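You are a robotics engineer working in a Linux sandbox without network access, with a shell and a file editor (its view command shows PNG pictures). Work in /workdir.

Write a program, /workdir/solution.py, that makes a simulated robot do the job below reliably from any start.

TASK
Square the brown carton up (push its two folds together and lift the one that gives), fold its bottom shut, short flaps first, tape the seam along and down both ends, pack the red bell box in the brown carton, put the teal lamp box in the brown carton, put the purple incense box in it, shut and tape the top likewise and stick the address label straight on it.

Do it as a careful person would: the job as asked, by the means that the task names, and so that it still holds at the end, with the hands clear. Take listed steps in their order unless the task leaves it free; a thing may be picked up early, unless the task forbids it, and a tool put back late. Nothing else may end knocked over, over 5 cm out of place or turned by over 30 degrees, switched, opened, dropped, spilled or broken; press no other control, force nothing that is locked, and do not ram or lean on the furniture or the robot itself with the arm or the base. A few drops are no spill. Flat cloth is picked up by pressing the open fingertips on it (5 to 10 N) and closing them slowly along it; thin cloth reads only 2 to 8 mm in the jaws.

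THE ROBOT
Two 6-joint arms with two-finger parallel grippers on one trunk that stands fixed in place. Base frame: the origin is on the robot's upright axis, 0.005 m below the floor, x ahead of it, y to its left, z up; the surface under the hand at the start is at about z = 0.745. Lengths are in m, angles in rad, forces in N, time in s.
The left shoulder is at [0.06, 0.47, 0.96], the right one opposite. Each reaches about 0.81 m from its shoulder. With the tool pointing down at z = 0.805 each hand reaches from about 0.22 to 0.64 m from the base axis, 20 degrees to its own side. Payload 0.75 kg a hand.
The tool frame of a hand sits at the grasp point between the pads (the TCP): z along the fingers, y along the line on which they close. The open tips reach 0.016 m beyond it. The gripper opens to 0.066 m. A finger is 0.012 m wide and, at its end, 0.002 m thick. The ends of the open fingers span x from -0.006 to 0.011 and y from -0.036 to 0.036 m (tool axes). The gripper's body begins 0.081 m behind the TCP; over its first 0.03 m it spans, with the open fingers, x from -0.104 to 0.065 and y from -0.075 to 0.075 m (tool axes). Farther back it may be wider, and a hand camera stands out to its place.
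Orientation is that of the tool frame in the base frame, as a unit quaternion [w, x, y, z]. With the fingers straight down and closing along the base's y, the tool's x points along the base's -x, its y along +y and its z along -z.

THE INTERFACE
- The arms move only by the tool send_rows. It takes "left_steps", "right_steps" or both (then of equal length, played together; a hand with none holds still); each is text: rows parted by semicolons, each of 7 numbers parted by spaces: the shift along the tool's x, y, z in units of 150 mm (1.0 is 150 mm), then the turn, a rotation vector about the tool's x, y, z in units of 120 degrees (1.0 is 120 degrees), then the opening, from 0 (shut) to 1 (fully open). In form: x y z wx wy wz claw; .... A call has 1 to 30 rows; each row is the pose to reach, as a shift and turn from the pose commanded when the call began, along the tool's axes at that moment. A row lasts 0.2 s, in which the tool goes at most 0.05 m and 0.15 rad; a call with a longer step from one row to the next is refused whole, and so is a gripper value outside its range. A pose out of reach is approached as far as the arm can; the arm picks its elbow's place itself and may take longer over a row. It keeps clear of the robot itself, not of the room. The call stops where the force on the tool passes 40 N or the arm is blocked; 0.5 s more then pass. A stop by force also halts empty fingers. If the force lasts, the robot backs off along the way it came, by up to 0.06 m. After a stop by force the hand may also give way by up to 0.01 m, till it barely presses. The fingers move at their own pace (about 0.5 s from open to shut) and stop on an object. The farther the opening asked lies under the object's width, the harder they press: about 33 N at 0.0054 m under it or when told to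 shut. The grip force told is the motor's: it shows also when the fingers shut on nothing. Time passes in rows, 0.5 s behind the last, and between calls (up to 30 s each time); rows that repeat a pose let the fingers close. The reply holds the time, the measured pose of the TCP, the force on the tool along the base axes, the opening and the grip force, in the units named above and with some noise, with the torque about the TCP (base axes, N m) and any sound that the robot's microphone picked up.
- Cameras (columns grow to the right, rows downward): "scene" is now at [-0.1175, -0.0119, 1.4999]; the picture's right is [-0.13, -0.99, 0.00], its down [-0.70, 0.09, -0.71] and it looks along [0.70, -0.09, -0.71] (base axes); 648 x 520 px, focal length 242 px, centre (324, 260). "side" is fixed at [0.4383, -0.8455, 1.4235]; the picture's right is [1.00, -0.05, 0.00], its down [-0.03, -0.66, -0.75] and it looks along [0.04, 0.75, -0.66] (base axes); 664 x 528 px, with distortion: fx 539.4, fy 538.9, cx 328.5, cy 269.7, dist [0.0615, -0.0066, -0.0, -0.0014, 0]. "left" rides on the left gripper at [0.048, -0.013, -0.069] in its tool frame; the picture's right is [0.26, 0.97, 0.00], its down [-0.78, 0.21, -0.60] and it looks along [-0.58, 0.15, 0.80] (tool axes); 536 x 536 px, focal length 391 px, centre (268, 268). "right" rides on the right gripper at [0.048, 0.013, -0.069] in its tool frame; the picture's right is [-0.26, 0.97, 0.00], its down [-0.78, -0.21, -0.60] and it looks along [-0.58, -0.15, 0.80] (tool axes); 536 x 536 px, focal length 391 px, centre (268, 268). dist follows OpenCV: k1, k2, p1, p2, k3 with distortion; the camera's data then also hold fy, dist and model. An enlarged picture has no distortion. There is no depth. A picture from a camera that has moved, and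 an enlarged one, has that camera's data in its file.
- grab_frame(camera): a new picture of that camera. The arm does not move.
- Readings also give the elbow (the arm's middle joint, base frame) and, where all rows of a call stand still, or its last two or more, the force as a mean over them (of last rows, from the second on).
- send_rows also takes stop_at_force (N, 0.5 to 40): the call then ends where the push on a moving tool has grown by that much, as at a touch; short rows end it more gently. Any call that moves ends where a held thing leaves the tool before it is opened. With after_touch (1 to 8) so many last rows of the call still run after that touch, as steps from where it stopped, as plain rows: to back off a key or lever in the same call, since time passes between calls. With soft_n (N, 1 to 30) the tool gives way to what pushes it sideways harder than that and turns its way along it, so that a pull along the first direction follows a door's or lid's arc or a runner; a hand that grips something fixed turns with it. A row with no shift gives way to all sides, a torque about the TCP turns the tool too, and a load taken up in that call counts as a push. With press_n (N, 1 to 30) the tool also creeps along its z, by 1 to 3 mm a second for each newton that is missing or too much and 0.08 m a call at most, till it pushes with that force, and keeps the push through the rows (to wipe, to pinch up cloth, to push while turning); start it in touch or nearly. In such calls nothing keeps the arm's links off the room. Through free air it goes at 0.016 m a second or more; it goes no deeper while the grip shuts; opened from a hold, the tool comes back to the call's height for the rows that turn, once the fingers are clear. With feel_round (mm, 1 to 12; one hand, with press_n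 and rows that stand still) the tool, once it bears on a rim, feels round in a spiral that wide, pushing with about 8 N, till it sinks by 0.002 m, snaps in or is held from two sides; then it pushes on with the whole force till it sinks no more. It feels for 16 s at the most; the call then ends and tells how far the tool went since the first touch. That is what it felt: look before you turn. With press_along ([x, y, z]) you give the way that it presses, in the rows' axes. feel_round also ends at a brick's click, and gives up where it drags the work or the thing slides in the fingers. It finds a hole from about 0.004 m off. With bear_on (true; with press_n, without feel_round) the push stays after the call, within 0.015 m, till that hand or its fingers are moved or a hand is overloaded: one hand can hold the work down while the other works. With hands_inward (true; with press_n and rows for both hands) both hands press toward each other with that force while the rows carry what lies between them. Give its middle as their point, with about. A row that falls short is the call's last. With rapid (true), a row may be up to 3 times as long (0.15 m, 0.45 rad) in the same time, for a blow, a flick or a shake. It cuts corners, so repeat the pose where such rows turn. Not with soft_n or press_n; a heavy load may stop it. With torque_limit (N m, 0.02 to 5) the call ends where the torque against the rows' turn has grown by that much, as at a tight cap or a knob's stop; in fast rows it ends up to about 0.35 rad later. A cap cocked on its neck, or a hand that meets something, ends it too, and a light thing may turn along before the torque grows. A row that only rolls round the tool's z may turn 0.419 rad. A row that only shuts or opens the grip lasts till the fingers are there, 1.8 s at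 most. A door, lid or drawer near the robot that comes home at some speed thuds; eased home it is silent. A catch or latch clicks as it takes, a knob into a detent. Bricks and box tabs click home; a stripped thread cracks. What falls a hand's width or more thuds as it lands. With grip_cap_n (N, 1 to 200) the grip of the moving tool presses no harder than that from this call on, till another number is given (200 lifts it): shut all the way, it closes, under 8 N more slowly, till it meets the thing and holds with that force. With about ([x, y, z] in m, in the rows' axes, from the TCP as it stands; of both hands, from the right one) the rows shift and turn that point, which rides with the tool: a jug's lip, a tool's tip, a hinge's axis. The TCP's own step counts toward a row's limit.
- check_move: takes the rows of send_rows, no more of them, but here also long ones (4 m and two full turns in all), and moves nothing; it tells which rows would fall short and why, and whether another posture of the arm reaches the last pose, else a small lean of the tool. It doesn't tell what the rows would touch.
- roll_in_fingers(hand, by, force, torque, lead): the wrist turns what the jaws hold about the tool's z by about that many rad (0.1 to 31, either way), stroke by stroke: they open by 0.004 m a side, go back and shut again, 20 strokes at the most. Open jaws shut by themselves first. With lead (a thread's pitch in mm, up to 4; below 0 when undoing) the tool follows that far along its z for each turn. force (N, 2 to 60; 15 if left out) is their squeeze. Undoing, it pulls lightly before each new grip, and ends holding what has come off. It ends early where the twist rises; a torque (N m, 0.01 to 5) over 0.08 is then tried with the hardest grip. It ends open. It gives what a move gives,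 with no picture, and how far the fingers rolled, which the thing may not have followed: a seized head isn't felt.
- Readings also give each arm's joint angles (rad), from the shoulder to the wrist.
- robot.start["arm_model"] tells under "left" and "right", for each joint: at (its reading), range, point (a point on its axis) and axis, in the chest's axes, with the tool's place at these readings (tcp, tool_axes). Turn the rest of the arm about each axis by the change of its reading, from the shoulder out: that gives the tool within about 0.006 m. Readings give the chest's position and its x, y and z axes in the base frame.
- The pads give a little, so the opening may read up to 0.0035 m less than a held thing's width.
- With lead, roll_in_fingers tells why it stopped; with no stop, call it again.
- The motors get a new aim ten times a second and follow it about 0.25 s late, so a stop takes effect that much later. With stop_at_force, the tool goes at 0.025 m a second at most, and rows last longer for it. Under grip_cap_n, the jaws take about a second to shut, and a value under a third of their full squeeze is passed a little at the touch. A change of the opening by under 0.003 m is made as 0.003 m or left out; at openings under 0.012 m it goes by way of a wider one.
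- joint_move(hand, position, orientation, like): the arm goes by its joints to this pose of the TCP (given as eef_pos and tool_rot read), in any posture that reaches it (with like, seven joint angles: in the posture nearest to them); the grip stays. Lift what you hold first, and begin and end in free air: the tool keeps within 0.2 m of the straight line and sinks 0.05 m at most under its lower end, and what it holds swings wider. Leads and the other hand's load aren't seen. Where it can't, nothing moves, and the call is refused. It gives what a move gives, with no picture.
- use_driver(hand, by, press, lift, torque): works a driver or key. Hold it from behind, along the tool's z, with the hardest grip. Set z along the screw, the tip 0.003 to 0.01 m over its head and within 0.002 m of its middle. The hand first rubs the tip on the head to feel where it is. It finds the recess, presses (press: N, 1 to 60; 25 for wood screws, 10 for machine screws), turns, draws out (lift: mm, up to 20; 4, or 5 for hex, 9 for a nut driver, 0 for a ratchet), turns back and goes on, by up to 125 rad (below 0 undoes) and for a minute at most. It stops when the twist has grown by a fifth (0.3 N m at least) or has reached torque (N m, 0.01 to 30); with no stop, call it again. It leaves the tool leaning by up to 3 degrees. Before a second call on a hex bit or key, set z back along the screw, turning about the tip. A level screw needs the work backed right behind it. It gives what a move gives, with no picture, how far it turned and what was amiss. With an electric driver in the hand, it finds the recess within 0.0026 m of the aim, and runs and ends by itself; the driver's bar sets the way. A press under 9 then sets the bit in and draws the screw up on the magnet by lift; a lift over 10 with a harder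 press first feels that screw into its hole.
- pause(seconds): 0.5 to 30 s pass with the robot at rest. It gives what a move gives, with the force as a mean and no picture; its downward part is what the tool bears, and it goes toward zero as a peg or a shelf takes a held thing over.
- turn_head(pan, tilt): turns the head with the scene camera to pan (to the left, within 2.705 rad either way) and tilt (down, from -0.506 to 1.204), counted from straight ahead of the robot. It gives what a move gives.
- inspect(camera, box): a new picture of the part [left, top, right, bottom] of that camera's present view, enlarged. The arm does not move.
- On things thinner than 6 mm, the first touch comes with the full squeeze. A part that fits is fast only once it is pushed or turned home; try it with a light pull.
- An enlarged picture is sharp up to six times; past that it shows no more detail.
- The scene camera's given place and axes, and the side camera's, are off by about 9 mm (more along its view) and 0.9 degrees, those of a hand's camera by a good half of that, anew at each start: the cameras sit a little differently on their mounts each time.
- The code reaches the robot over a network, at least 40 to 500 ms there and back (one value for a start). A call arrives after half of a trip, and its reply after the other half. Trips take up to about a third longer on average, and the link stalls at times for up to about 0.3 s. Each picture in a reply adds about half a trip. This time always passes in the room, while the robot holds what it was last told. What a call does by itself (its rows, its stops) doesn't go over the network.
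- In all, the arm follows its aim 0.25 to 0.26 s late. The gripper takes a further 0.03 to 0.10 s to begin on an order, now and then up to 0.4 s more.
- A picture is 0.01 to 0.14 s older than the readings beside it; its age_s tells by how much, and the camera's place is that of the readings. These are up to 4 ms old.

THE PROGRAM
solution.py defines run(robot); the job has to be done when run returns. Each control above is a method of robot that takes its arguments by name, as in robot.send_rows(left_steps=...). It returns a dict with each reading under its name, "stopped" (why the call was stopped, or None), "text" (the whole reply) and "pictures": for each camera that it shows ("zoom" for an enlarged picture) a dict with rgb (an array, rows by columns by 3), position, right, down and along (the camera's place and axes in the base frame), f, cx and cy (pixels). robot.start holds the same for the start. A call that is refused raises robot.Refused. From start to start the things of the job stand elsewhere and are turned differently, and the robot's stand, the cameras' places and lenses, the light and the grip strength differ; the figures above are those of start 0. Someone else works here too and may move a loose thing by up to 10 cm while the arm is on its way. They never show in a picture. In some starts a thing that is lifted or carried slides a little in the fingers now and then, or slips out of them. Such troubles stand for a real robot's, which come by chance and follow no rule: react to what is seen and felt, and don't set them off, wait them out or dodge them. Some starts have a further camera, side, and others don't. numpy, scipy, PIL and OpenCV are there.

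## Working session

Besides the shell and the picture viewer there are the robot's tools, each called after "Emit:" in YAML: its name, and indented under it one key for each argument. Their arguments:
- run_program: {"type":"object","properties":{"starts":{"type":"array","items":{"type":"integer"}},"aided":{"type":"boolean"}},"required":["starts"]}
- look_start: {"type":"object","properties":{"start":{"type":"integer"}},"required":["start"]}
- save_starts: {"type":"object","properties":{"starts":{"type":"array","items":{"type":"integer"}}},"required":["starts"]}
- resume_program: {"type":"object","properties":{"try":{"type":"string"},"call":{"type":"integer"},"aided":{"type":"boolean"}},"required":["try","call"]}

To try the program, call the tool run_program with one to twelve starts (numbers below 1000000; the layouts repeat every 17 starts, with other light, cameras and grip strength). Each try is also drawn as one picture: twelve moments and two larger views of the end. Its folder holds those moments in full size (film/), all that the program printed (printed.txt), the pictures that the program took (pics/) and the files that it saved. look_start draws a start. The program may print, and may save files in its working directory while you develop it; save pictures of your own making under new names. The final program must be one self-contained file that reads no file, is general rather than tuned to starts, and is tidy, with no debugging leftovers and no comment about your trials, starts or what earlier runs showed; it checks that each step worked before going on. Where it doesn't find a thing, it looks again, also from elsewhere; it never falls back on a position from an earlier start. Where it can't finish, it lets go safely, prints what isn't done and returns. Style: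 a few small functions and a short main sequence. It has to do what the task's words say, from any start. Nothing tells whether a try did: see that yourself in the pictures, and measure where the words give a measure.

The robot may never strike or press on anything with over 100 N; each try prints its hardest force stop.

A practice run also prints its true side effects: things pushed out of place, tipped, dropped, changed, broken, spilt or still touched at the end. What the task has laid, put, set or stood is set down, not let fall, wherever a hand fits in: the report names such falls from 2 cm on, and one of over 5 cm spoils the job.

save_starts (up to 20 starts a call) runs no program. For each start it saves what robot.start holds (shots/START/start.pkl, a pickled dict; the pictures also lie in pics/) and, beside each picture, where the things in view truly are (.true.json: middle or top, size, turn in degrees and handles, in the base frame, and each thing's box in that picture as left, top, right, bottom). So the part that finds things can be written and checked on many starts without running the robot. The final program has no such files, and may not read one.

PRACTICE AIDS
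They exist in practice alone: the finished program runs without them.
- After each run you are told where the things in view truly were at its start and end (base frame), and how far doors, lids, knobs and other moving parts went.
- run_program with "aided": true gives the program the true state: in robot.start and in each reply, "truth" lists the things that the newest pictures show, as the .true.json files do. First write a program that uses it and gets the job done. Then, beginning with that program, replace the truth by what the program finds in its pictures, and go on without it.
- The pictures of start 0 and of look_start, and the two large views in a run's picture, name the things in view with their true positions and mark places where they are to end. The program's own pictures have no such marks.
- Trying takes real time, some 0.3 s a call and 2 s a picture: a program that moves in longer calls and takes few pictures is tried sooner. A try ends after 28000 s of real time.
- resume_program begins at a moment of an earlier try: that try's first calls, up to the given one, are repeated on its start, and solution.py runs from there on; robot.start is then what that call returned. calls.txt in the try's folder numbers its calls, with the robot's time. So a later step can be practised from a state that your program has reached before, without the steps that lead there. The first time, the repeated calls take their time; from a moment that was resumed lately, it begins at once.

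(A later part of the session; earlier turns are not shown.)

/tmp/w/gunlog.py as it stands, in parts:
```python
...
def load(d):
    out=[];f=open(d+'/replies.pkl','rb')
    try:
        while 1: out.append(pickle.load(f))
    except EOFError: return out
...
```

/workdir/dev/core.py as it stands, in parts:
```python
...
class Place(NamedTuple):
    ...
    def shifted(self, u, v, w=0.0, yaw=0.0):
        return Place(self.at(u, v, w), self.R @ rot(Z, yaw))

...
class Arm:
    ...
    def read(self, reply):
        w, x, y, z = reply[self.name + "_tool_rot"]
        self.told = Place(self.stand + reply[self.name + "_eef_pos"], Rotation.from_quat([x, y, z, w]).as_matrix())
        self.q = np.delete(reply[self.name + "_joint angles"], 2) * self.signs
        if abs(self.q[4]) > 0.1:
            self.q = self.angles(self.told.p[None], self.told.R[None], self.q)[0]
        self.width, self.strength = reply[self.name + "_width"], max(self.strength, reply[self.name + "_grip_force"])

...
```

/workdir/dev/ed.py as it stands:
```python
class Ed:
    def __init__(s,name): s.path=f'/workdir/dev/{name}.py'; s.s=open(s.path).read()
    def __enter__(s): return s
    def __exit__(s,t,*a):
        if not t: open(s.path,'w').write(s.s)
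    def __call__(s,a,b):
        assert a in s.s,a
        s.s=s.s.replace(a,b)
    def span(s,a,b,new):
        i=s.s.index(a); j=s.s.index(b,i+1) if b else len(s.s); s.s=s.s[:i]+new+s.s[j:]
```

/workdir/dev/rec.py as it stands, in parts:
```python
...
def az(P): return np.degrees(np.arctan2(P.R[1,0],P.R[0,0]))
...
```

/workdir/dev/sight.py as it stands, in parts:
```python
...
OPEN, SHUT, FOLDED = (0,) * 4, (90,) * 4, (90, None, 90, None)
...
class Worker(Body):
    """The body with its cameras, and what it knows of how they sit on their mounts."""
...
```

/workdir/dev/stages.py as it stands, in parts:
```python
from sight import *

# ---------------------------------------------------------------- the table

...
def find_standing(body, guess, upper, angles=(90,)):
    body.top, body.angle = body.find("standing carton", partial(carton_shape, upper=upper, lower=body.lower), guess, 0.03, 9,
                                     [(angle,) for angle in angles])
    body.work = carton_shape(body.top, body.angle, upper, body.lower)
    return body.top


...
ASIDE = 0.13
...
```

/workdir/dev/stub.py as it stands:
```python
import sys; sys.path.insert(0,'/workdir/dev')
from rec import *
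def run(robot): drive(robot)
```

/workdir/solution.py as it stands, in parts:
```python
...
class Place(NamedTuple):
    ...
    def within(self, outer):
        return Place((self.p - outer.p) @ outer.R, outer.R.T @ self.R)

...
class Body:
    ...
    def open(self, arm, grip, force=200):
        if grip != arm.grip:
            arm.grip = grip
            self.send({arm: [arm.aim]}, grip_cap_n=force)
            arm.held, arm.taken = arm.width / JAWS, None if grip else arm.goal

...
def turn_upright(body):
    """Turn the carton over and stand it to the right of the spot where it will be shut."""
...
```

View /workdir/runs/126_start131/film.png

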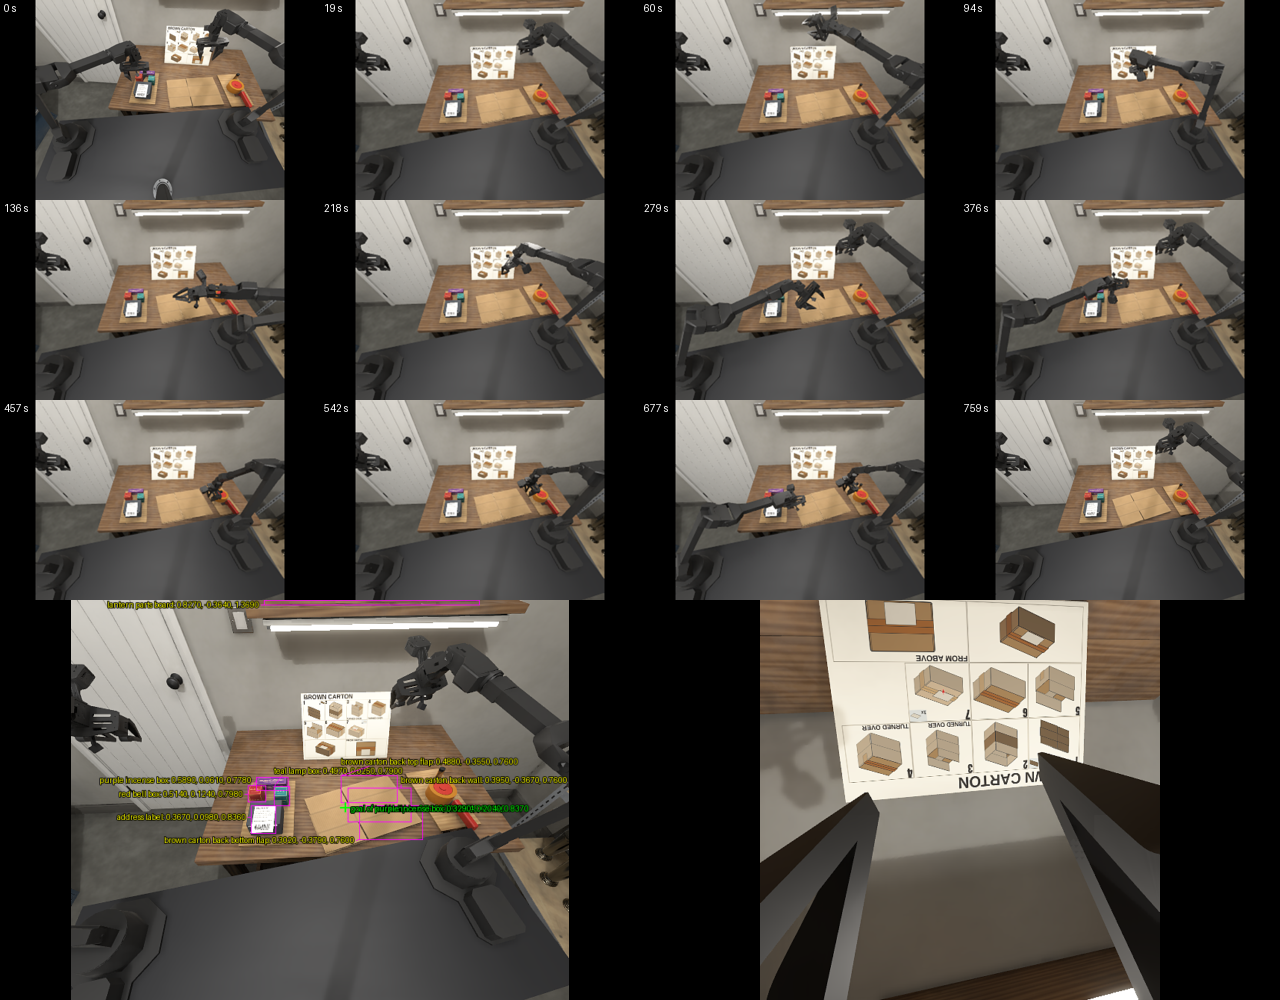

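View /workdir/runs/126_start129/film.png

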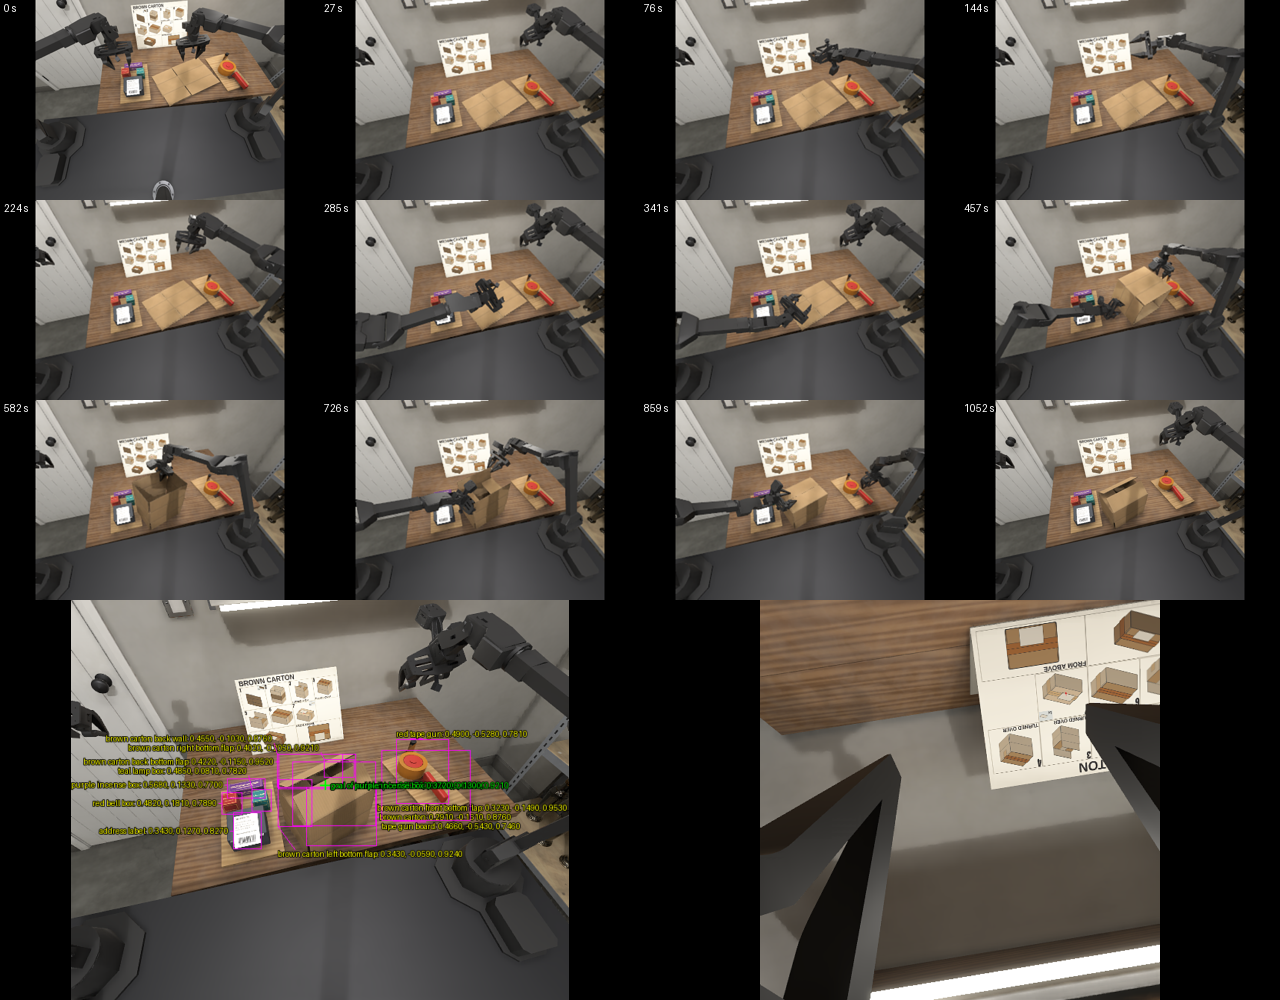

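```bash
cd /workdir && cat dev/rec.py; sed -n 215,312p runs/126_start129/calls.txt | cut -c1-150
```

```text
"""Record / replay robot replies, stage-wise resume (practice only)."""
import pickle,os,time,copy,traceback,glob,sys
import numpy as np
from stages import *
import sight,stages,core
Arm.taken=None; Arm.strength=0
np.set_printoptions(precision=4, suppress=True, linewidth=200)
def log(*a):
    with open('log.txt','a') as f: print(*a,file=f)
class Rec:
    def __init__(s,robot,n=0):
        s.robot,s.start,s.Refused,s.n,s.truth=robot,robot.start,robot.Refused,n,{}; s.f=open('replies.pkl','wb'); s.keep('start',{},s.start)
    def keep(s,name,k,r):
        if s.f: pickle.dump((name,k,r),s.f); s.f.flush()
        s.time=r.get('time_s',getattr(s,'time',0))
        for t in r.get('truth') or []: s.truth[t['name']]=dict(t,n=s.n)
    time=0
    def __getattr__(s,name):
        if name.startswith('_'): raise AttributeError(name)
        def f(**k):
            try: r=getattr(s.robot,name)(**k)
            except s.Refused as e: log(f'[{s.n}] REFUSED',name,e); raise
            s.n+=1; s.keep(name,k,r)
            extra=[l for l in r['text'].split('\n') if not l.startswith(('left_','right_','chest','head pan','time_s','left joints allow','right joints allow','taken','stops so far','stopped in')) and 'of its own' not in l]
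            if extra and all('heard: rip' in x and 'snap' not in x for x in extra) and not r['stopped']: extra=[]
            if extra or r['stopped']: log(f'[{s.n}] {where()}:',r['stopped'] or '',*extra)
            if 'left_eef_pos' in r:
                with open('trace.txt','a') as g: print(s.n,round(s.time),where(),*[f"| {a[0]} F{np.round(r[a+'_wrist_force']).astype(int)} w{r[a+'_width']*1000:.0f}" for a in ('left','right')],s.parts(),file=g)
            return r
        return f
    def parts(s):
        c=s.truth.get('brown carton')
        return (f"{c['centre']} y{c['yaw']} t{c['tilt']} " if c and c['n']==s.n else '')+' '.join(''.join(w[0] for w in k.split()[2:])+f"={t['now']:.0f}" for k,t in sorted(s.truth.items()) if 'now' in t and t['n']==s.n and abs(t['now'])>1.5 and k[13:] not in('back wall','right wall'))
def where():
    return '/'.join(f'{x.name}:{x.lineno}' for x in [x for x in traceback.extract_stack() if 'stages' in x.filename and x.name[0]!='<'][-1:])
class Tape:
    Refused=KeyError
    def __init__(s,run):
        s.all=[]; f=open(f'/workdir/runs/{run}/replies.pkl','rb')
        try:
            while 1: s.all.append(pickle.load(f))
        except EOFError: pass
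        s.start=s.all[0][2]; s.i=0
    def __getattr__(s,name):
        if name.startswith('_'): raise AttributeError(name)
        def f(**k):
            pic=lambda n:n in('inspect','grab_frame')
            if pic(name):
                s.i+=1
                while not pic(s.all[s.i][0]): s.i+=1
                return s.all[s.i][2]
            while s.i+1<len(s.all) and not pic(s.all[s.i+1][0]): s.i+=1
            return next(r for n,_,r in s.all[s.i::-1] if not pic(n))
        return f
def az(P): return np.degrees(np.arctan2(P.R[1,0],P.R[0,0]))
def draw(view,blocks,hiders,name,edges=None):
    im=np.ascontiguousarray(view.rgb[...,::-1]); o,sp,n=outline(view,blocks,hiders)
    for p in view.pixels(on_blocks(blocks,o,sp)): cv2.circle(im,tuple((p*16).astype(int).tolist()),10,(255,0,0),-1,cv2.LINE_AA,4)
    os.makedirs(os.path.dirname(name),exist_ok=True); cv2.imwrite(name,im)
def instrument(R):
    rf,fd,ch=Worker.fit,Worker.find,Body.choose; last={}
    def refine(b,view,shape,*a,**k):
        out=rf(b,view,shape,*a,**k); last['s']=last.get('s',[])+[round(float(out[1]),2)]
        if len(a)>3 or k: draw(view,shape(*out[0]),[],f'p/{R.n:03d}.png')
        return out
    def find(b,name,shape,guess,*a,**k):
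        if not b.robot: return fd(b,name,shape,guess,*a,**k)
        last['s']=[]
        try: out=fd(b,name,shape,guess,*a,**k)
        except Failed: log(f'[{R.n}] NOT FOUND',name,last['s']); raise
        P=out[0]; d=P.within(guess); t=R.truth.get({'tape gun':'red tape gun','tape gun in the hand':'red tape gun'}.get(name,'brown carton' if 'carton' in name else name)); err=''
        if t and t['n']>=R.n-2:
            G=getattr(b,'gauge',BASE); c=G.at(*np.ravel(t.get('handles') or t['centre'])); e=P.p-c
            if 'standing' in name:
                far=WIDE*rot(Z,out[1] if len(out)<3 else b.angle)@X+[0,CARD/2,0]; e=min((P.at(*s*far[:2],-HALF)-c for s in(1,-1)),key=norm)
            err=f"err{(e*1000).round().astype(int)[:3 if 'hand' in name or 'standing' in name else 2]} {(az(P)-az(G)-t['yaw']+45)%90-45:.0f}"
        log(f'[{R.n}] {name}',last['s'],f'moved{(d.p*1000).round().astype(int)[:2]} {az(d):.0f}',*[round(float(x),3 if x<1 else 1) for x in out[1:]],err,R.parts().split(' t')[-1] if 'carton' in name else '')
        return out
    def choose(b,step,options,*a):
        t=time.process_time(); o=ch(b,step,options,*a)
        if b.robot:
            P=o if isinstance(o,Place) else None
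            log('   chose',getattr(step,'func',step).__name__,(P.within(b.board).p[:2].round(2),round(az(P.within(b.board))),'az',round(az(P))) if P else [x for x in o if not isinstance(x,Place)] if isinstance(o,tuple) else o,'room',round(1000*b.rehearse(step,o)),f'cpu {time.process_time()-t:.0f}')
        return o
    def calibrate(b,mat):
        M=sight.calibrate(b,mat); c=R.truth.get('brown carton')
        if c:
            w=R.truth.get('brown carton right wall'); d=np.subtract(w['centre'],c['centre']) if w else rot(Z,c['yaw'])@X
            b.gauge=M@BASE.within(Place(np.r_[c['centre'][:2],M.p[2]],rot(Z,np.degrees(np.arctan2(d[1],d[0]))))); log('   gauge',((M.p-c['centre']+.00175*Z)*1000).round(1),round(az(b.gauge),2),(1000*b.left.stand).round(),(1000*b.right.stand).round())
        return M
    rl=stages.roll
    def roll(b,*rows,**k):
        n=rl(b,*rows,**k)
        if b.robot and (n or len(rows[-1])>4 or rows[-1][3]==.002): log(f'[{R.n}] rips',n,gun_truth(b,R))
        return n
    stages.roll=roll
    def init(s,*a):
        Exception.__init__(s,*a); f=sys._getframe(1); o=f.f_locals.get('self') or f.f_locals.get('body')
        if getattr(o,'robot',None): log(f'[{R.n}] RAISED',where(),*a)
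    Failed.__init__=init
    al=Body.allow
    def allow(b,arm,p,Rr,q):
        if b.robot and arm.room(p,Rr,q)<0.0:
            r=arm.reach(p,Rr); m=q-arm.offsets; j=np.minimum(m-LOWEST,HIGHEST-m).min(0)
            d={'far':FARTHEST-.01*arm.weight-r.max(),'near':r.min()-NEAREST,f'q{j.argmin()}':0.1*j.min()-0.003,'jerk':0.1*(0.9-np.abs(np.diff(q,axis=0,prepend=q[:1])).max())}
            log('   TIGHT',where(),arm.name,*[f'{k} {1000*v:.0f}' for k,v in d.items() if v<0])
        al(b,arm,p,Rr,q)
    Body.allow=allow
    Worker.fit,Worker.find,Body.choose,stages.calibrate=refine,find,choose,calibrate
STEPS=['survey','square','set_square','fold_flaps','tape',None,None,'turn_upright','pack','fold_flaps','tape',None,None,'stick_label']
def state_file(robot):
    t=robot.start.get('time_s',1e9); s=os.getcwd().split('_')[-1]
    if t<1: return None
    return min(sorted(glob.glob(f'/workdir/runs/*_{s}/state_*_t*.pkl'))[::-1],key=lambda f:abs(float(f[:-4].split('_t')[-1])-t))
def drive(robot,last=99):
    resume=state_file(robot)
    if resume: log('resume',resume[14:],robot.start.get('time_s'))
    if resume:
        k,n,state=pickle.load(open(resume,'rb')); R=Rec(robot,n); instrument(R)
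        b=Worker.__new__(Worker); b.angle=2; b.__dict__.update(state); b.robot=R; b.blocks.update(gun_blocks(b.gun) if 'gun' in b.blocks and 'roll' not in b.blocks else {})
    else: k=0; R=Rec(robot); instrument(R); b=Worker(R)
    for i in range(k,min(last+1,len(STEPS))):
        if not STEPS[i]: continue
        pickle.dump((i,R.n,{a:v for a,v in b.__dict__.items() if a!='robot'}),open(f'state_{i}_{R.n}_t{R.time:.1f}.pkl','wb'))
        log(f'== {i} {STEPS[i]} call {R.n} t={R.time:.0f}')
        try: getattr(stages,STEPS[i])(b)
        except Exception as e:
            log('FAILED',repr(e),' < '.join(f'{x.name}:{x.lineno}' for x in traceback.extract_tb(e.__traceback__)[::-1] if 'rec.py' not in x.filename),R.parts()); break
        b.wait(0.5)
    else: pickle.dump((i+1,R.n,{a:v for a,v in b.__dict__.items() if a!='robot'}),open(f'state_{i+1}_{R.n}_t{R.time:.1f}.pkl','wb')); log(f'== end call {R.n} t={R.time:.0f}')
    return b
def restore(robot):
    k,n,state=pickle.load(open(state_file(robot),'rb')); R=Rec(robot,n); instrument(R)
    b=Worker.__new__(Worker); b.__dict__.update(state); b.robot=R; return b,R
def gun_truth(b,R):
    """true roller place/swing in the carton's axes, and what the arm believes"""
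    t=R.truth['red tape gun']; G,top=b.gauge,b.top; h=(G.at(*t['handles'][0])-top.p)@top.R; d=(G.at(*t['centre'])-top.p)@top.R-h; a=np.arctan2(d[0],-d[2])-np.arctan2(17,93.5)
    q=h+.234*np.array([np.sin(a),0,-np.cos(a)])-.033*np.array([np.cos(a),0,np.sin(a)]); q[1]+=2.5*(d[1]-.0005)
    P=(b.right.pose@b.right.gun); g=P.shifted(*ROLLER).within(top); f=lambda x:','.join(str(round(1000*y)) for y in x)
    return f"fk {f(g.p)} {np.degrees(np.arctan2(g.u[0],-g.u[2])):.0f} true {f(q)} {np.degrees(a):.0f} dh {f(h-P.within(top).p)} w{1000*b.right.width:.1f}"
def at(robot,run,k,n):
    """worker with the state of step k, the arms as they are now"""
    _,_,st=pickle.load(open(glob.glob(f'/workdir/runs/{run}/state_{k}_*')[0],'rb')); R=Rec(robot,n); instrument(R)
    b=Worker.__new__(Worker); b.__dict__.update(st); b.robot=R
    for a in b.arms: a.read(robot.start); a.grip=min(1,a.width/JAWS); a.halt(); b.settle(a)
    return b,R
215 840.7 s send_rows
216 841.8 s joint_move
217 843.2 s send_rows
218 849.2 s send_rows
219 850.4 s joint_move
220 850.9 s inspect
221 854.2 s send_rows
222 855.4 s joint_move
223 855.9 s inspect
224 859.0 s send_rows
225 860.1 s joint_move
226 862.8 s send_rows
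227 864.0 s joint_move
228 865.5 s joint_move
229 867.0 s send_rows
230 868.2 s joint_move
231 869.4 s joint_move
232 871.2 s send_rows
233 873.6 s send_rows
234 879.4 s send_rows
235 880.6 s joint_move
236 881.8 s send_rows
237 887.8 s send_rows
238 889.0 s joint_move
239 889.5 s inspect
240 892.8 s send_rows
241 894.0 s joint_move
242 894.5 s inspect
243 897.5 s send_rows
244 898.7 s joint_move
245 901.3 s send_rows
246 902.5 s joint_move
247 904.0 s joint_move
248 905.5 s send_rows
249 906.7 s joint_move
250 907.9 s joint_move
251 909.3 s send_rows
252 911.7 s send_rows
253 917.3 s send_rows
254 918.5 s joint_move
255 919.9 s send_rows
256 925.9 s send_rows
257 927.0 s joint_move
258 927.5 s inspect
259 931.5 s send_rows
260 932.7 s joint_move
261 933.1 s inspect
262 936.4 s send_rows
263 937.5 s joint_move
264 940.4 s send_rows
265 941.7 s joint_move
266 943.3 s joint_move
267 944.7 s send_rows
268 945.9 s send_rows
269 951.5 s send_rows
270 958.5 s send_rows
271 960.4 s send_rows
272 961.6 s joint_move
273 963.4 s send_rows
274 965.2 s send_rows
275 967.0 s send_rows
276 968.8 s send_rows
277 970.5 s send_rows
278 972.3 s send_rows
279 974.3 s send_rows
280 975.5 s joint_move
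281 977.7 s send_rows
282 979.5 s send_rows
283 980.7 s joint_move
284 982.5 s send_rows
285 984.7 s send_rows
286 987.1 s joint_move
287 988.2 s joint_move
288 994.6 s send_rows
289 995.8 s joint_move
290 1002.8 s send_rows
291 1004.6 s send_rows
292 1005.8 s joint_move
293 1012.7 s send_rows
294 1014.9 s send_rows
295 1016.3 s send_rows
296 1019.1 s send_rows
297 1019.6 s inspect
298 1023.1 s send_rows
299 1024.3 s joint_move
300 1028.6 s send_rows
301 1029.8 s joint_move
302 1031.4 s joint_move
303 1032.9 s send_rows
304 1034.1 s joint_move
305 1035.3 s joint_move
306 1037.7 s send_rows
307 1039.8 s send_rows
308 1041.0 s joint_move
309 1042.4 s send_rows
310 1044.8 s send_rows
311 1050.8 s send_rows
312 1052.0 s joint_move
```

```bash
cd /workdir && cmp solution.py final_v4.py && echo "solution = v4"; cat > /tmp/w/reh.py <<'E'
import sys,glob,pickle,time; sys.path.insert(0,'/workdir/dev')
from rec import *
def saved(f):
    _,n,st=pickle.load(open(f,'rb')); b=Worker.__new__(Worker); b.__dict__.update(st); b.robot=None; b.room=np.inf; return b
for f in sorted(glob.glob('/workdir/runs/11[1-4]_*/state_7_*')):
    b=saved(f); t=time.time()
    try:
        turn_upright(b); print(f[14:28],b.spot.within(b.board).p[:2].round(3),round(az(b.spot)),f'{time.time()-t:.0f}s')
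    except Failed as e: print(f[14:28],'FAILED',e)
E
timeout 500 python3 /tmp/w/reh.py; grep -n "def find\b" -A42 dev/sight.py
```

```text
solution = v4
111_start77/st FAILED there is no place where the arms can work
111_start84/st FAILED there is no place where the arms can work
114_start101/s FAILED there is no place where the arms can work
114_start58/st FAILED there is no place where the arms can work
114_start78/st FAILED there is no place where the arms can work
114_start87/st FAILED there is no place where the arms can work
114_start88/st FAILED there is no place where the arms can work
114_start89/st FAILED there is no place where the arms can work
114_start90/st FAILED there is no place where the arms can work
114_start91/st FAILED there is no place where the arms can work
114_start92/st FAILED there is no place where the arms can work
114_start94/st FAILED there is no place where the arms can work
298:    def find(self, name, shape, guess, reach, yaw, forms=((),), hue=None, free=(0, 1, 5)):
299-        """A thing's place and form. Where it is not near the guess, look farther round, then from the hands."""
300-        if not self.robot:
301-            return guess, *forms[0]
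302-        blocks, fits = [block for form in forms for block in shape(guess, *form)], {0: None}
303-        for look, round_about, enough in [(self.zoom, (0, 0), 0.62), (self.zoom, (0.055, 30), 0.62), (self.zoom, (0.12, 30), 0.52),
304-                                          *[(partial(self.peek, arm), (0.12, 30), 0.52) for arm in (self.right, self.left)]]:
305-            reach, yaw = map(max, (reach, yaw), round_about)
306-            with suppress(Failed):
307-                view = look(blocks, 0.7 * reach)
308-                found, share, _ = self.fit(view.only(hue) if hue else view, shape, guess, reach, yaw, forms, free)
309-                fits[share] = found
310-            if max(fits) > enough:
311-                return fits[max(fits)]
312-        raise Failed(f"the {name} is not to be seen")
313-
314-
315-# ---------------------------------------------------------------- calibration
316-
317-def fit_flat(body, view, mat):
318-    """The share and edges of the flat carton in a picture whose camera may be off, most of all along its view."""
319-    fits = [body.fit(view, flat_shape, mat.shifted(0, 0, height), 0.06, 9) for height in np.linspace(-0.04, 0.04, 9)]
320-    return max(fits, key=lambda fit: fit[1])[1:]
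321-
322-
323-def sightings(body, arm, mat):
324-    """The flat carton's edges as a hand's camera sees them from several sides."""
325-    for q in body.viewpoints(arm, mat.at(WIDE, 0), 9):
326-        body.swing(arm, q)
327-        view = body.take("grab_frame", camera=arm.name)
328-        with suppress(Failed):
329-            share, edges = fit_flat(body, view, mat)
330-            if share > 0.45:
331-                yield arm, arm.q, view, edges
332-    body.park(arm)
333-
334-
335-def calibrate(body, mat):
336-    """Find the arms' offsets, the cameras' mounts and the carton's place that make all its pictures agree."""
337-    overview = body.zoom(flat_shape(mat), 0.02)
338-    seen = [*sightings(body, body.right, mat), *sightings(body, body.left, mat)]
339-    body.check(len(seen) >= 14, "the hands' cameras do not see the carton")
340-    spreads = np.array([[0.01, 0.01, 0.01, 0.05, 0.05, 0.05]] * 2 + [[0.005, 0.005, 0.001] * 2]
```

```bash
cd /workdir && python3 - <<'E'
import sys; sys.path.insert(0,'dev')
from ed import Ed
with Ed('stages') as e:
    e("""        double.top, double.lower, double.spot = spot.shifted(ASIDE, 0), SHUT, spot
""","""        double.lower, double.spot = SHUT, spot
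        find_standing(double, spot.shifted(ASIDE, 0), OPEN)
""")
E
timeout 280 python3 /tmp/w/reh.py > /tmp/w/new.txt &
mkdir -p /tmp/w/v4 && cp dev/rec.py dev/core.py dev/sight.py /tmp/w/v4/ && python3 - <<'E'
s=open('/workdir/final_v4.py').read(); i=s.index('# ---------------------------------------------------------------- the table')
open('/tmp/w/v4/stages.py','w').write('from sight import *\n\n'+s[i:])
E
sed 's#/workdir/dev#/tmp/w/v4#' /tmp/w/reh.py > /tmp/w/reh4.py; timeout 280 python3 /tmp/w/reh4.py > /tmp/w/old.txt; wait; paste /tmp/w/new.txt /tmp/w/old.txt
sed 's/drive(robot)/drive(robot,4)/' dev/stub.py > solution.py; cat solution.py
```

```text
import sys; sys.path.insert(0,'/workdir/dev')
from rec import *
def run(robot): drive(robot,4)
```

Emit:
run_program:
  starts: [129,131]
  aided: true

```text
start 129: the program ran to its end; ended at 1000 s after 283 calls; force stops 0; side effects: none; picture: runs/127_start129/film.png
truly, at the start (base frame, m): brown carton middle [0.395, -0.15, 0.741], turned -69.0 degrees; red bell box middle [0.482, 0.181, 0.789], turned -88.0 degrees; brown carton inside top [0.354, -0.166, 0.828], turned -69.0 degrees; teal lamp box middle [0.485, 0.081, 0.782], turned -88.0 degrees; purple incense box middle [0.568, 0.133, 0.77], turned -88.0 degrees; address label middle [0.343, 0.127, 0.827], turned -88.0 degrees; label feeder middle [0.369, 0.128, 0.789], turned -88.0 degrees; brown carton left wall middle [0.382, -0.117, 0.748], turned to 2.0 degrees (shut 90.0, open 0.0); brown carton left bottom flap middle [0.299, -0.15, 0.748], turned to 0.0 degrees (shut 90.0, open 0.0); brown carton front bottom flap middle [0.308, -0.184, 0.741], turned to 0.0 degrees (shut 90.0, open 0.0); brown carton back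 wall middle [0.456, -0.308, 0.751], turned to 178.0 degrees (shut 90.0, open 0.0); brown carton back bottom flap middle [0.369, -0.342, 0.751], turned to 0.0 degrees (shut 90.0, open 0.0); brown carton left top flap middle [0.466, -0.085, 0.748], turned to 0.0 degrees (shut 90.0, open 0.0); brown carton front top flap middle [0.483, -0.116, 0.741], turned to 0.0 degrees (shut 90.0, open 0.0); order board middle [0.438, 0.13, 0.746], turned -88.0 degrees; brown carton back top flap middle [0.544, -0.275, 0.751], turned to 0.0 degrees (shut 90.0, open 0.0)
truly, at the end (base frame, m): brown carton middle [0.295, -0.17, 0.876], turned -68.0 degrees; red bell box middle [0.482, 0.181, 0.789], turned -88.0 degrees; brown carton inside top [0.375, -0.137, 0.921], turned -68.0 degrees; teal lamp box middle [0.485, 0.081, 0.782], turned -88.0 degrees; purple incense box middle [0.568, 0.133, 0.77], turned -88.0 degrees; address label middle [0.343, 0.127, 0.827], turned -88.0 degrees; red tape gun middle [0.438, -0.551, 0.781], turned 13.0 degrees; tape gun board middle [0.466, -0.543, 0.746], turned -78.0 degrees; brown carton right wall middle [0.422, -0.253, 0.876], turned to 87.9 degrees (shut 90.0, open 0.0); brown carton right bottom flap middle [0.407, -0.212, 0.922], turned to 91.5 degrees (shut 90.0, open 0.0); brown carton front top flap middle [0.296, -0.17, 0.782], turned to 1.3 degrees (shut 90.0, open 0.0); brown carton front bottom flap middle [0.335, -0.154, 0.927], turned to 90.2 degrees (shut 90.0, open 0.0)
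truly, parts that move: brown carton left wall turns from 90 (shut) to 0 (open) degrees: 2 at the start, 2 to 135 on the way, 87.9 at the end; brown carton left bottom flap turns from 90 (shut) to 0 (open) degrees: 0 at the start, 0 to 105.1 on the way, 90 at the end; brown carton front bottom flap turns from 90 (shut) to 0 (open) degrees: 0 at the start, -0.9 to 90.3 on the way, 90.2 at the end; brown carton back wall turns from 90 (shut) to 0 (open) degrees: 178 at the start, 45 to 178 on the way, 92.1 at the end; brown carton back bottom flap turns from 90 (shut) to 0 (open) degrees: 0 at the start, -0.9 to 90.3 on the way, 90.3 at the end; brown carton left top flap turns from 90 (shut) to 0 (open) degrees: 0 at the start, 0 to 0 on the way, -0 at the end; brown carton front top flap turns from 90 (shut) to 0 (open) degrees: 0 at the start, 0 to 1.3 on the way, 1.3 at the end; brown carton back top flap turns from 90 (shut) to 0 (open) degrees: 0 at the start, -0.4 to 0.6 on the way, -0.4 at the end

start 131: the program ran to its end; ended at 1478 s after 473 calls; force stops 0; side effects: none; picture: runs/127_start131/film.png
truly, at the start (base frame, m): red bell box middle [0.514, 0.124, 0.798], turned -99.0 degrees; brown carton inside top [0.341, -0.217, 0.837], turned -91.0 degrees; teal lamp box middle [0.497, 0.025, 0.79], turned -99.0 degrees; purple incense box middle [0.589, 0.061, 0.778], turned -99.0 degrees; address label middle [0.367, 0.098, 0.836], turned -99.0 degrees; label feeder middle [0.393, 0.093, 0.798], turned -99.0 degrees; order board middle [0.461, 0.082, 0.754], turned -99.0 degrees; brown carton back wall middle [0.383, -0.387, 0.76], turned to 178.0 degrees (shut 90.0, open 0.0); brown carton back top flap middle [0.477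, -0.388, 0.76], turned to 0.0 degrees (shut 90.0, open 0.0); brown carton left wall middle [0.386, -0.182, 0.757], turned to 2.0 degrees (shut 90.0, open 0.0); brown carton back bottom flap middle [0.29, -0.386, 0.76], turned to 0.0 degrees (shut 90.0, open 0.0); brown carton right wall middle [0.383, -0.422, 0.753], turned to 2.0 degrees (shut 90.0, open 0.0); brown carton front top flap middle [0.479, -0.218, 0.75], turned to 0.0 degrees (shut 90.0, open 0.0); brown carton front bottom flap middle [0.292, -0.216, 0.75], turned to 0.0 degrees (shut 90.0, open 0.0); brown carton left top flap middle [0.476, -0.183, 0.757], turned to 0.0 degrees (shut 90.0, open 0.0); brown carton left bottom flap middle [0.296, -0.181, 0.757], turned to 0.0 degrees (shut 90.0, open 0.0)
truly, at the end (base frame, m): brown carton middle [0.27, -0.212, 0.885], turned -64.0 degrees; red bell box middle [0.514, 0.124, 0.798], turned -99.0 degrees; brown carton inside top [0.348, -0.173, 0.93], turned -64.0 degrees; teal lamp box middle [0.497, 0.025, 0.79], turned -99.0 degrees; purple incense box middle [0.589, 0.061, 0.778], turned -99.0 degrees; address label middle [0.367, 0.098, 0.836], turned -99.0 degrees; red tape gun middle [0.337, -0.639, 0.789], turned -1.0 degrees; tape gun board middle [0.38, -0.637, 0.754], turned -91.0 degrees; brown carton right wall middle [0.403, -0.285, 0.885], turned to 88.4 degrees (shut 90.0, open 0.0); brown carton right top flap middle [0.403, -0.285, 0.795], turned to 0.0 degrees (shut 90.0, open 0.0); brown carton right bottom flap middle [0.385, -0.245, 0.931], turned to 90.5 degrees (shut 90.0, open 0.0)
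truly, parts that move: brown carton back wall turns from 90 (shut) to 0 (open) degrees: 178 at the start, 45 to 178 on the way, 91.6 at the end; brown carton back top flap turns from 90 (shut) to 0 (open) degrees: 0 at the start, -0.1 to 2.3 on the way, 0.7 at the end; brown carton left wall turns from 90 (shut) to 0 (open) degrees: 2 at the start, 2 to 135 on the way, 88.4 at the end; brown carton back bottom flap turns from 90 (shut) to 0 (open) degrees: 0 at the start, -8.6 to 90.3 on the way, 53.4 at the end; brown carton right wall turns from 90 (shut) to 0 (open) degrees: 2 at the start, 2 to 135 on the way, 88.4 at the end; brown carton front top flap turns from 90 (shut) to 0 (open) degrees: 0 at the start, -2.3 to 9.4 on the way, 0.1 at the end; brown carton front bottom flap turns from 90 (shut) to 0 (open) degrees: 0 at the start, -1.1 to 90.3 on the way, 52.9 at the end; brown carton left top flap turns from 90 (shut) to 0 (open) degrees: 0 at the start, 0 to 1.4 on the way, 1.2 at the end
```

```bash
cd /workdir && cp final_v4.py solution.py; ./odd.sh 127; cat /tmp/w/new.txt /tmp/w/old.txt; nproc
```

```text
## 127_start129
[15] teal lamp box [0.71] moved[-27 -41] 3 0.06 err[-26 -4] 1
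[17] flat [0.66] moved[5 -17] 20 err[-10 -6] 2 0
[149] standing [0.87] moved[22 -5] 1 74.2 err[-1 0 1] -0 90
0:6 1:96 2:135 3:168 4:210 end:283
## 127_start131
[15] teal lamp box [0.77] moved[29 -29] -7 0.06 err[-26 -4] 2
[26] flat [0.49, 0.49, 0.49, 0.61] moved[41 5] 11 err[-21 -13] 3 0
[98] red bell box [0.98] moved[-49 -37] 0 0.075 err[-13 0] -0
[99] teal lamp box [0.98] moved[50 -37] 0 0.06 err[-12 0] -0
[100] purple incense box [1.0] moved[0 48] -0 0.036 err[-13 0] -0
[101] tape gun [0.79] moved[21 -29] 9 err[-9 -1] 1
[109] lying [0.8] moved[0 -10] 0 1.7 err[-10 0] 1 0 lw=2
[114] lying [0.81] moved[0 0] 0 1.8 err[-10 0] 1 0 lw=2
[131] lying [0.75] moved[26 6] 0 71.7 err[-9 0] -0 0 lw=72
[133] lying [0.75] moved[0 0] 0 71.6 err[-9 1] -0 0 lw=72
[146] standing [0.72] moved[11 -11] -0 80.7 err[-9 0 1] 1 90 lw=81
[163] standing [0.69] moved[1 -8] -0 89.8 err[-7 -1 1] -0 90 lw=90
[184] standing [0.61, 0.64] moved[-1 1] -1 88.5 err[-6 0 1] -1 90 lbf=104 lw=88 rbf=102
[206] standing [0.77] moved[-2 -9] -0 39.0 45.9 err[-10 0 1] 1 90 bbf=46 fbf=40 lbf=88 lw=89
[213] standing [0.7] moved[0 25] -2 39.4 45.9 err[-9 -2 1] -1 90 bbf=47 fbf=41 lw=88
[218] standing [0.69] moved[-2 -8] 1 42.1 46.0 err[-10 -1 1] 0 90 bbf=47 fbf=41 lw=88
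[224] standing [0.67] moved[-6 11] -2 90.8 err[-11 0 1] 1 90 bbf=46 lw=88
[229] tape gun [0.79] moved[0 0] 0 err[-9 -1] 1
[247] RAISED find_held_gun:445 the tape gun has slid in the hand
[261] tape gun [0.79] moved[-5 -4] 0 err[-9 -1] 0
[262] standing [0.71] moved[1 1] -1 50.5 45.7 err[-11 0 1] 0 90
[263] standing [0.71] moved[0 0] -0 48.7 45.9 err[-11 0 1] -0 90
[269] standing [0.71] moved[0 21] -4 44.2 47.0 err[-10 -1 1] -0 90 bbf=49 fbf=53 lw=88
[274] standing [0.68] moved[-5 -6] 3 49.6 47.0 err[-11 1 1] 1 90 bbf=49 fbf=53 lw=88
[281] standing [0.66] moved[0 19] -4 48.4 47.2 err[-11 0 1] 0 90 bbf=49 fbf=53 lbf=88 lw=89
[286] standing [0.67] moved[-2 -6] 2 49.3 46.6 err[-10 0 1] 0 90 bbf=49 fbf=53 lbf=88 lw=89
[292] standing [0.71] moved[1 13] -2 88.5 err[-12 0 1] 1 90 bbf=49 lw=89
[295] tape gun [0.77] moved[-5 -4] 0 err[-9 -1] 0
[313] RAISED find_held_gun:445 the tape gun has slid in the hand
[327] tape gun [0.8] moved[-5 -4] 0 err[-9 -1] 1
[328] standing [0.69] moved[1 1] -0 50.4 46.4 err[-11 0 1] 0 90
[329] standing [0.73] moved[0 0] 0 49.8 46.2 err[-11 0 1] 1 90
[335] standing [0.55, 0.64] moved[1 17] -4 88.8 err[-11 -1 1] -0 90 bbf=86 fbf=76 lw=88
[338] tape gun [0.78] moved[-5 -4] 0 err[-9 -1] 1
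[356] tape gun in the hand [0.72] moved[15 8] -1 err[-5 -2 -3] -3
[356] RAISED find_held_gun:445 the tape gun has slid in the hand
[370] tape gun [0.8] moved[-6 -3] 0 err[-9 -1] 1
[371] standing [0.71] moved[-3 1] 0 55.6 50.9 err[-11 -1 1] 0 90
[372] standing [0.74] moved[0 0] 0 55.4 50.9 err[-11 -1 1] 0 90
[377] standing [0.69] moved[-1 -4] 4 52.5 50.7 err[-11 1 1] 0 90 bbf=51 fbf=53 lw=88
[384] standing [0.65] moved[2 23] -6 44.8 43.9 err[-9 -2 1] -1 90 bbf=51 fbf=53 lw=88
[389] standing [0.68] moved[-1 -3] 4 50.5 50.8 err[-11 0 1] 0 90 bbf=51 fbf=53 lw=88
[395] standing [0.72] moved[0 0] 0 88.2 err[-12 1 1] 0 90 lw=88
[398] tape gun [0.77] moved[-6 -3] 0 err[-9 -1] 1
[416] tape gun in the hand [0.64] moved[16 7] -1 err[-4 -3 -3] -3
[416] RAISED find_held_gun:445 the tape gun has slid in the hand
[430] tape gun [0.79] moved[-6 -2] -1 err[-9 -1] 0
[431] standing [0.75] moved[1 0] -0 50.4 53.4 err[-10 0 1] 0 90
[432] standing [0.67] moved[0 0] -0 49.7 45.9 err[-10 0 1] 0 90
[437] standing [0.71] moved[-1 -1] 0 88.3 err[-11 0 1] 1 90 lw=88
[440] tape gun [0.76] moved[-6 -2] -1 err[-9 -1] 0
[458] RAISED find_held_gun:445 the tape gun has slid in the hand
[472] tape gun [0.77] moved[-7 -3] -0 err[-9 -1] 1
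[473] standing [0.75] moved[1 0] -0 50.0 53.5 err[-10 0 1] 0 90
[473] RAISED tape:594 the tape does not take
FAILED Failed('the tape does not take') tape:594 [0.27, -0.212, 0.885] y-64.0 t90
0:6 1:102 2:132 3:164 4:205
2
```

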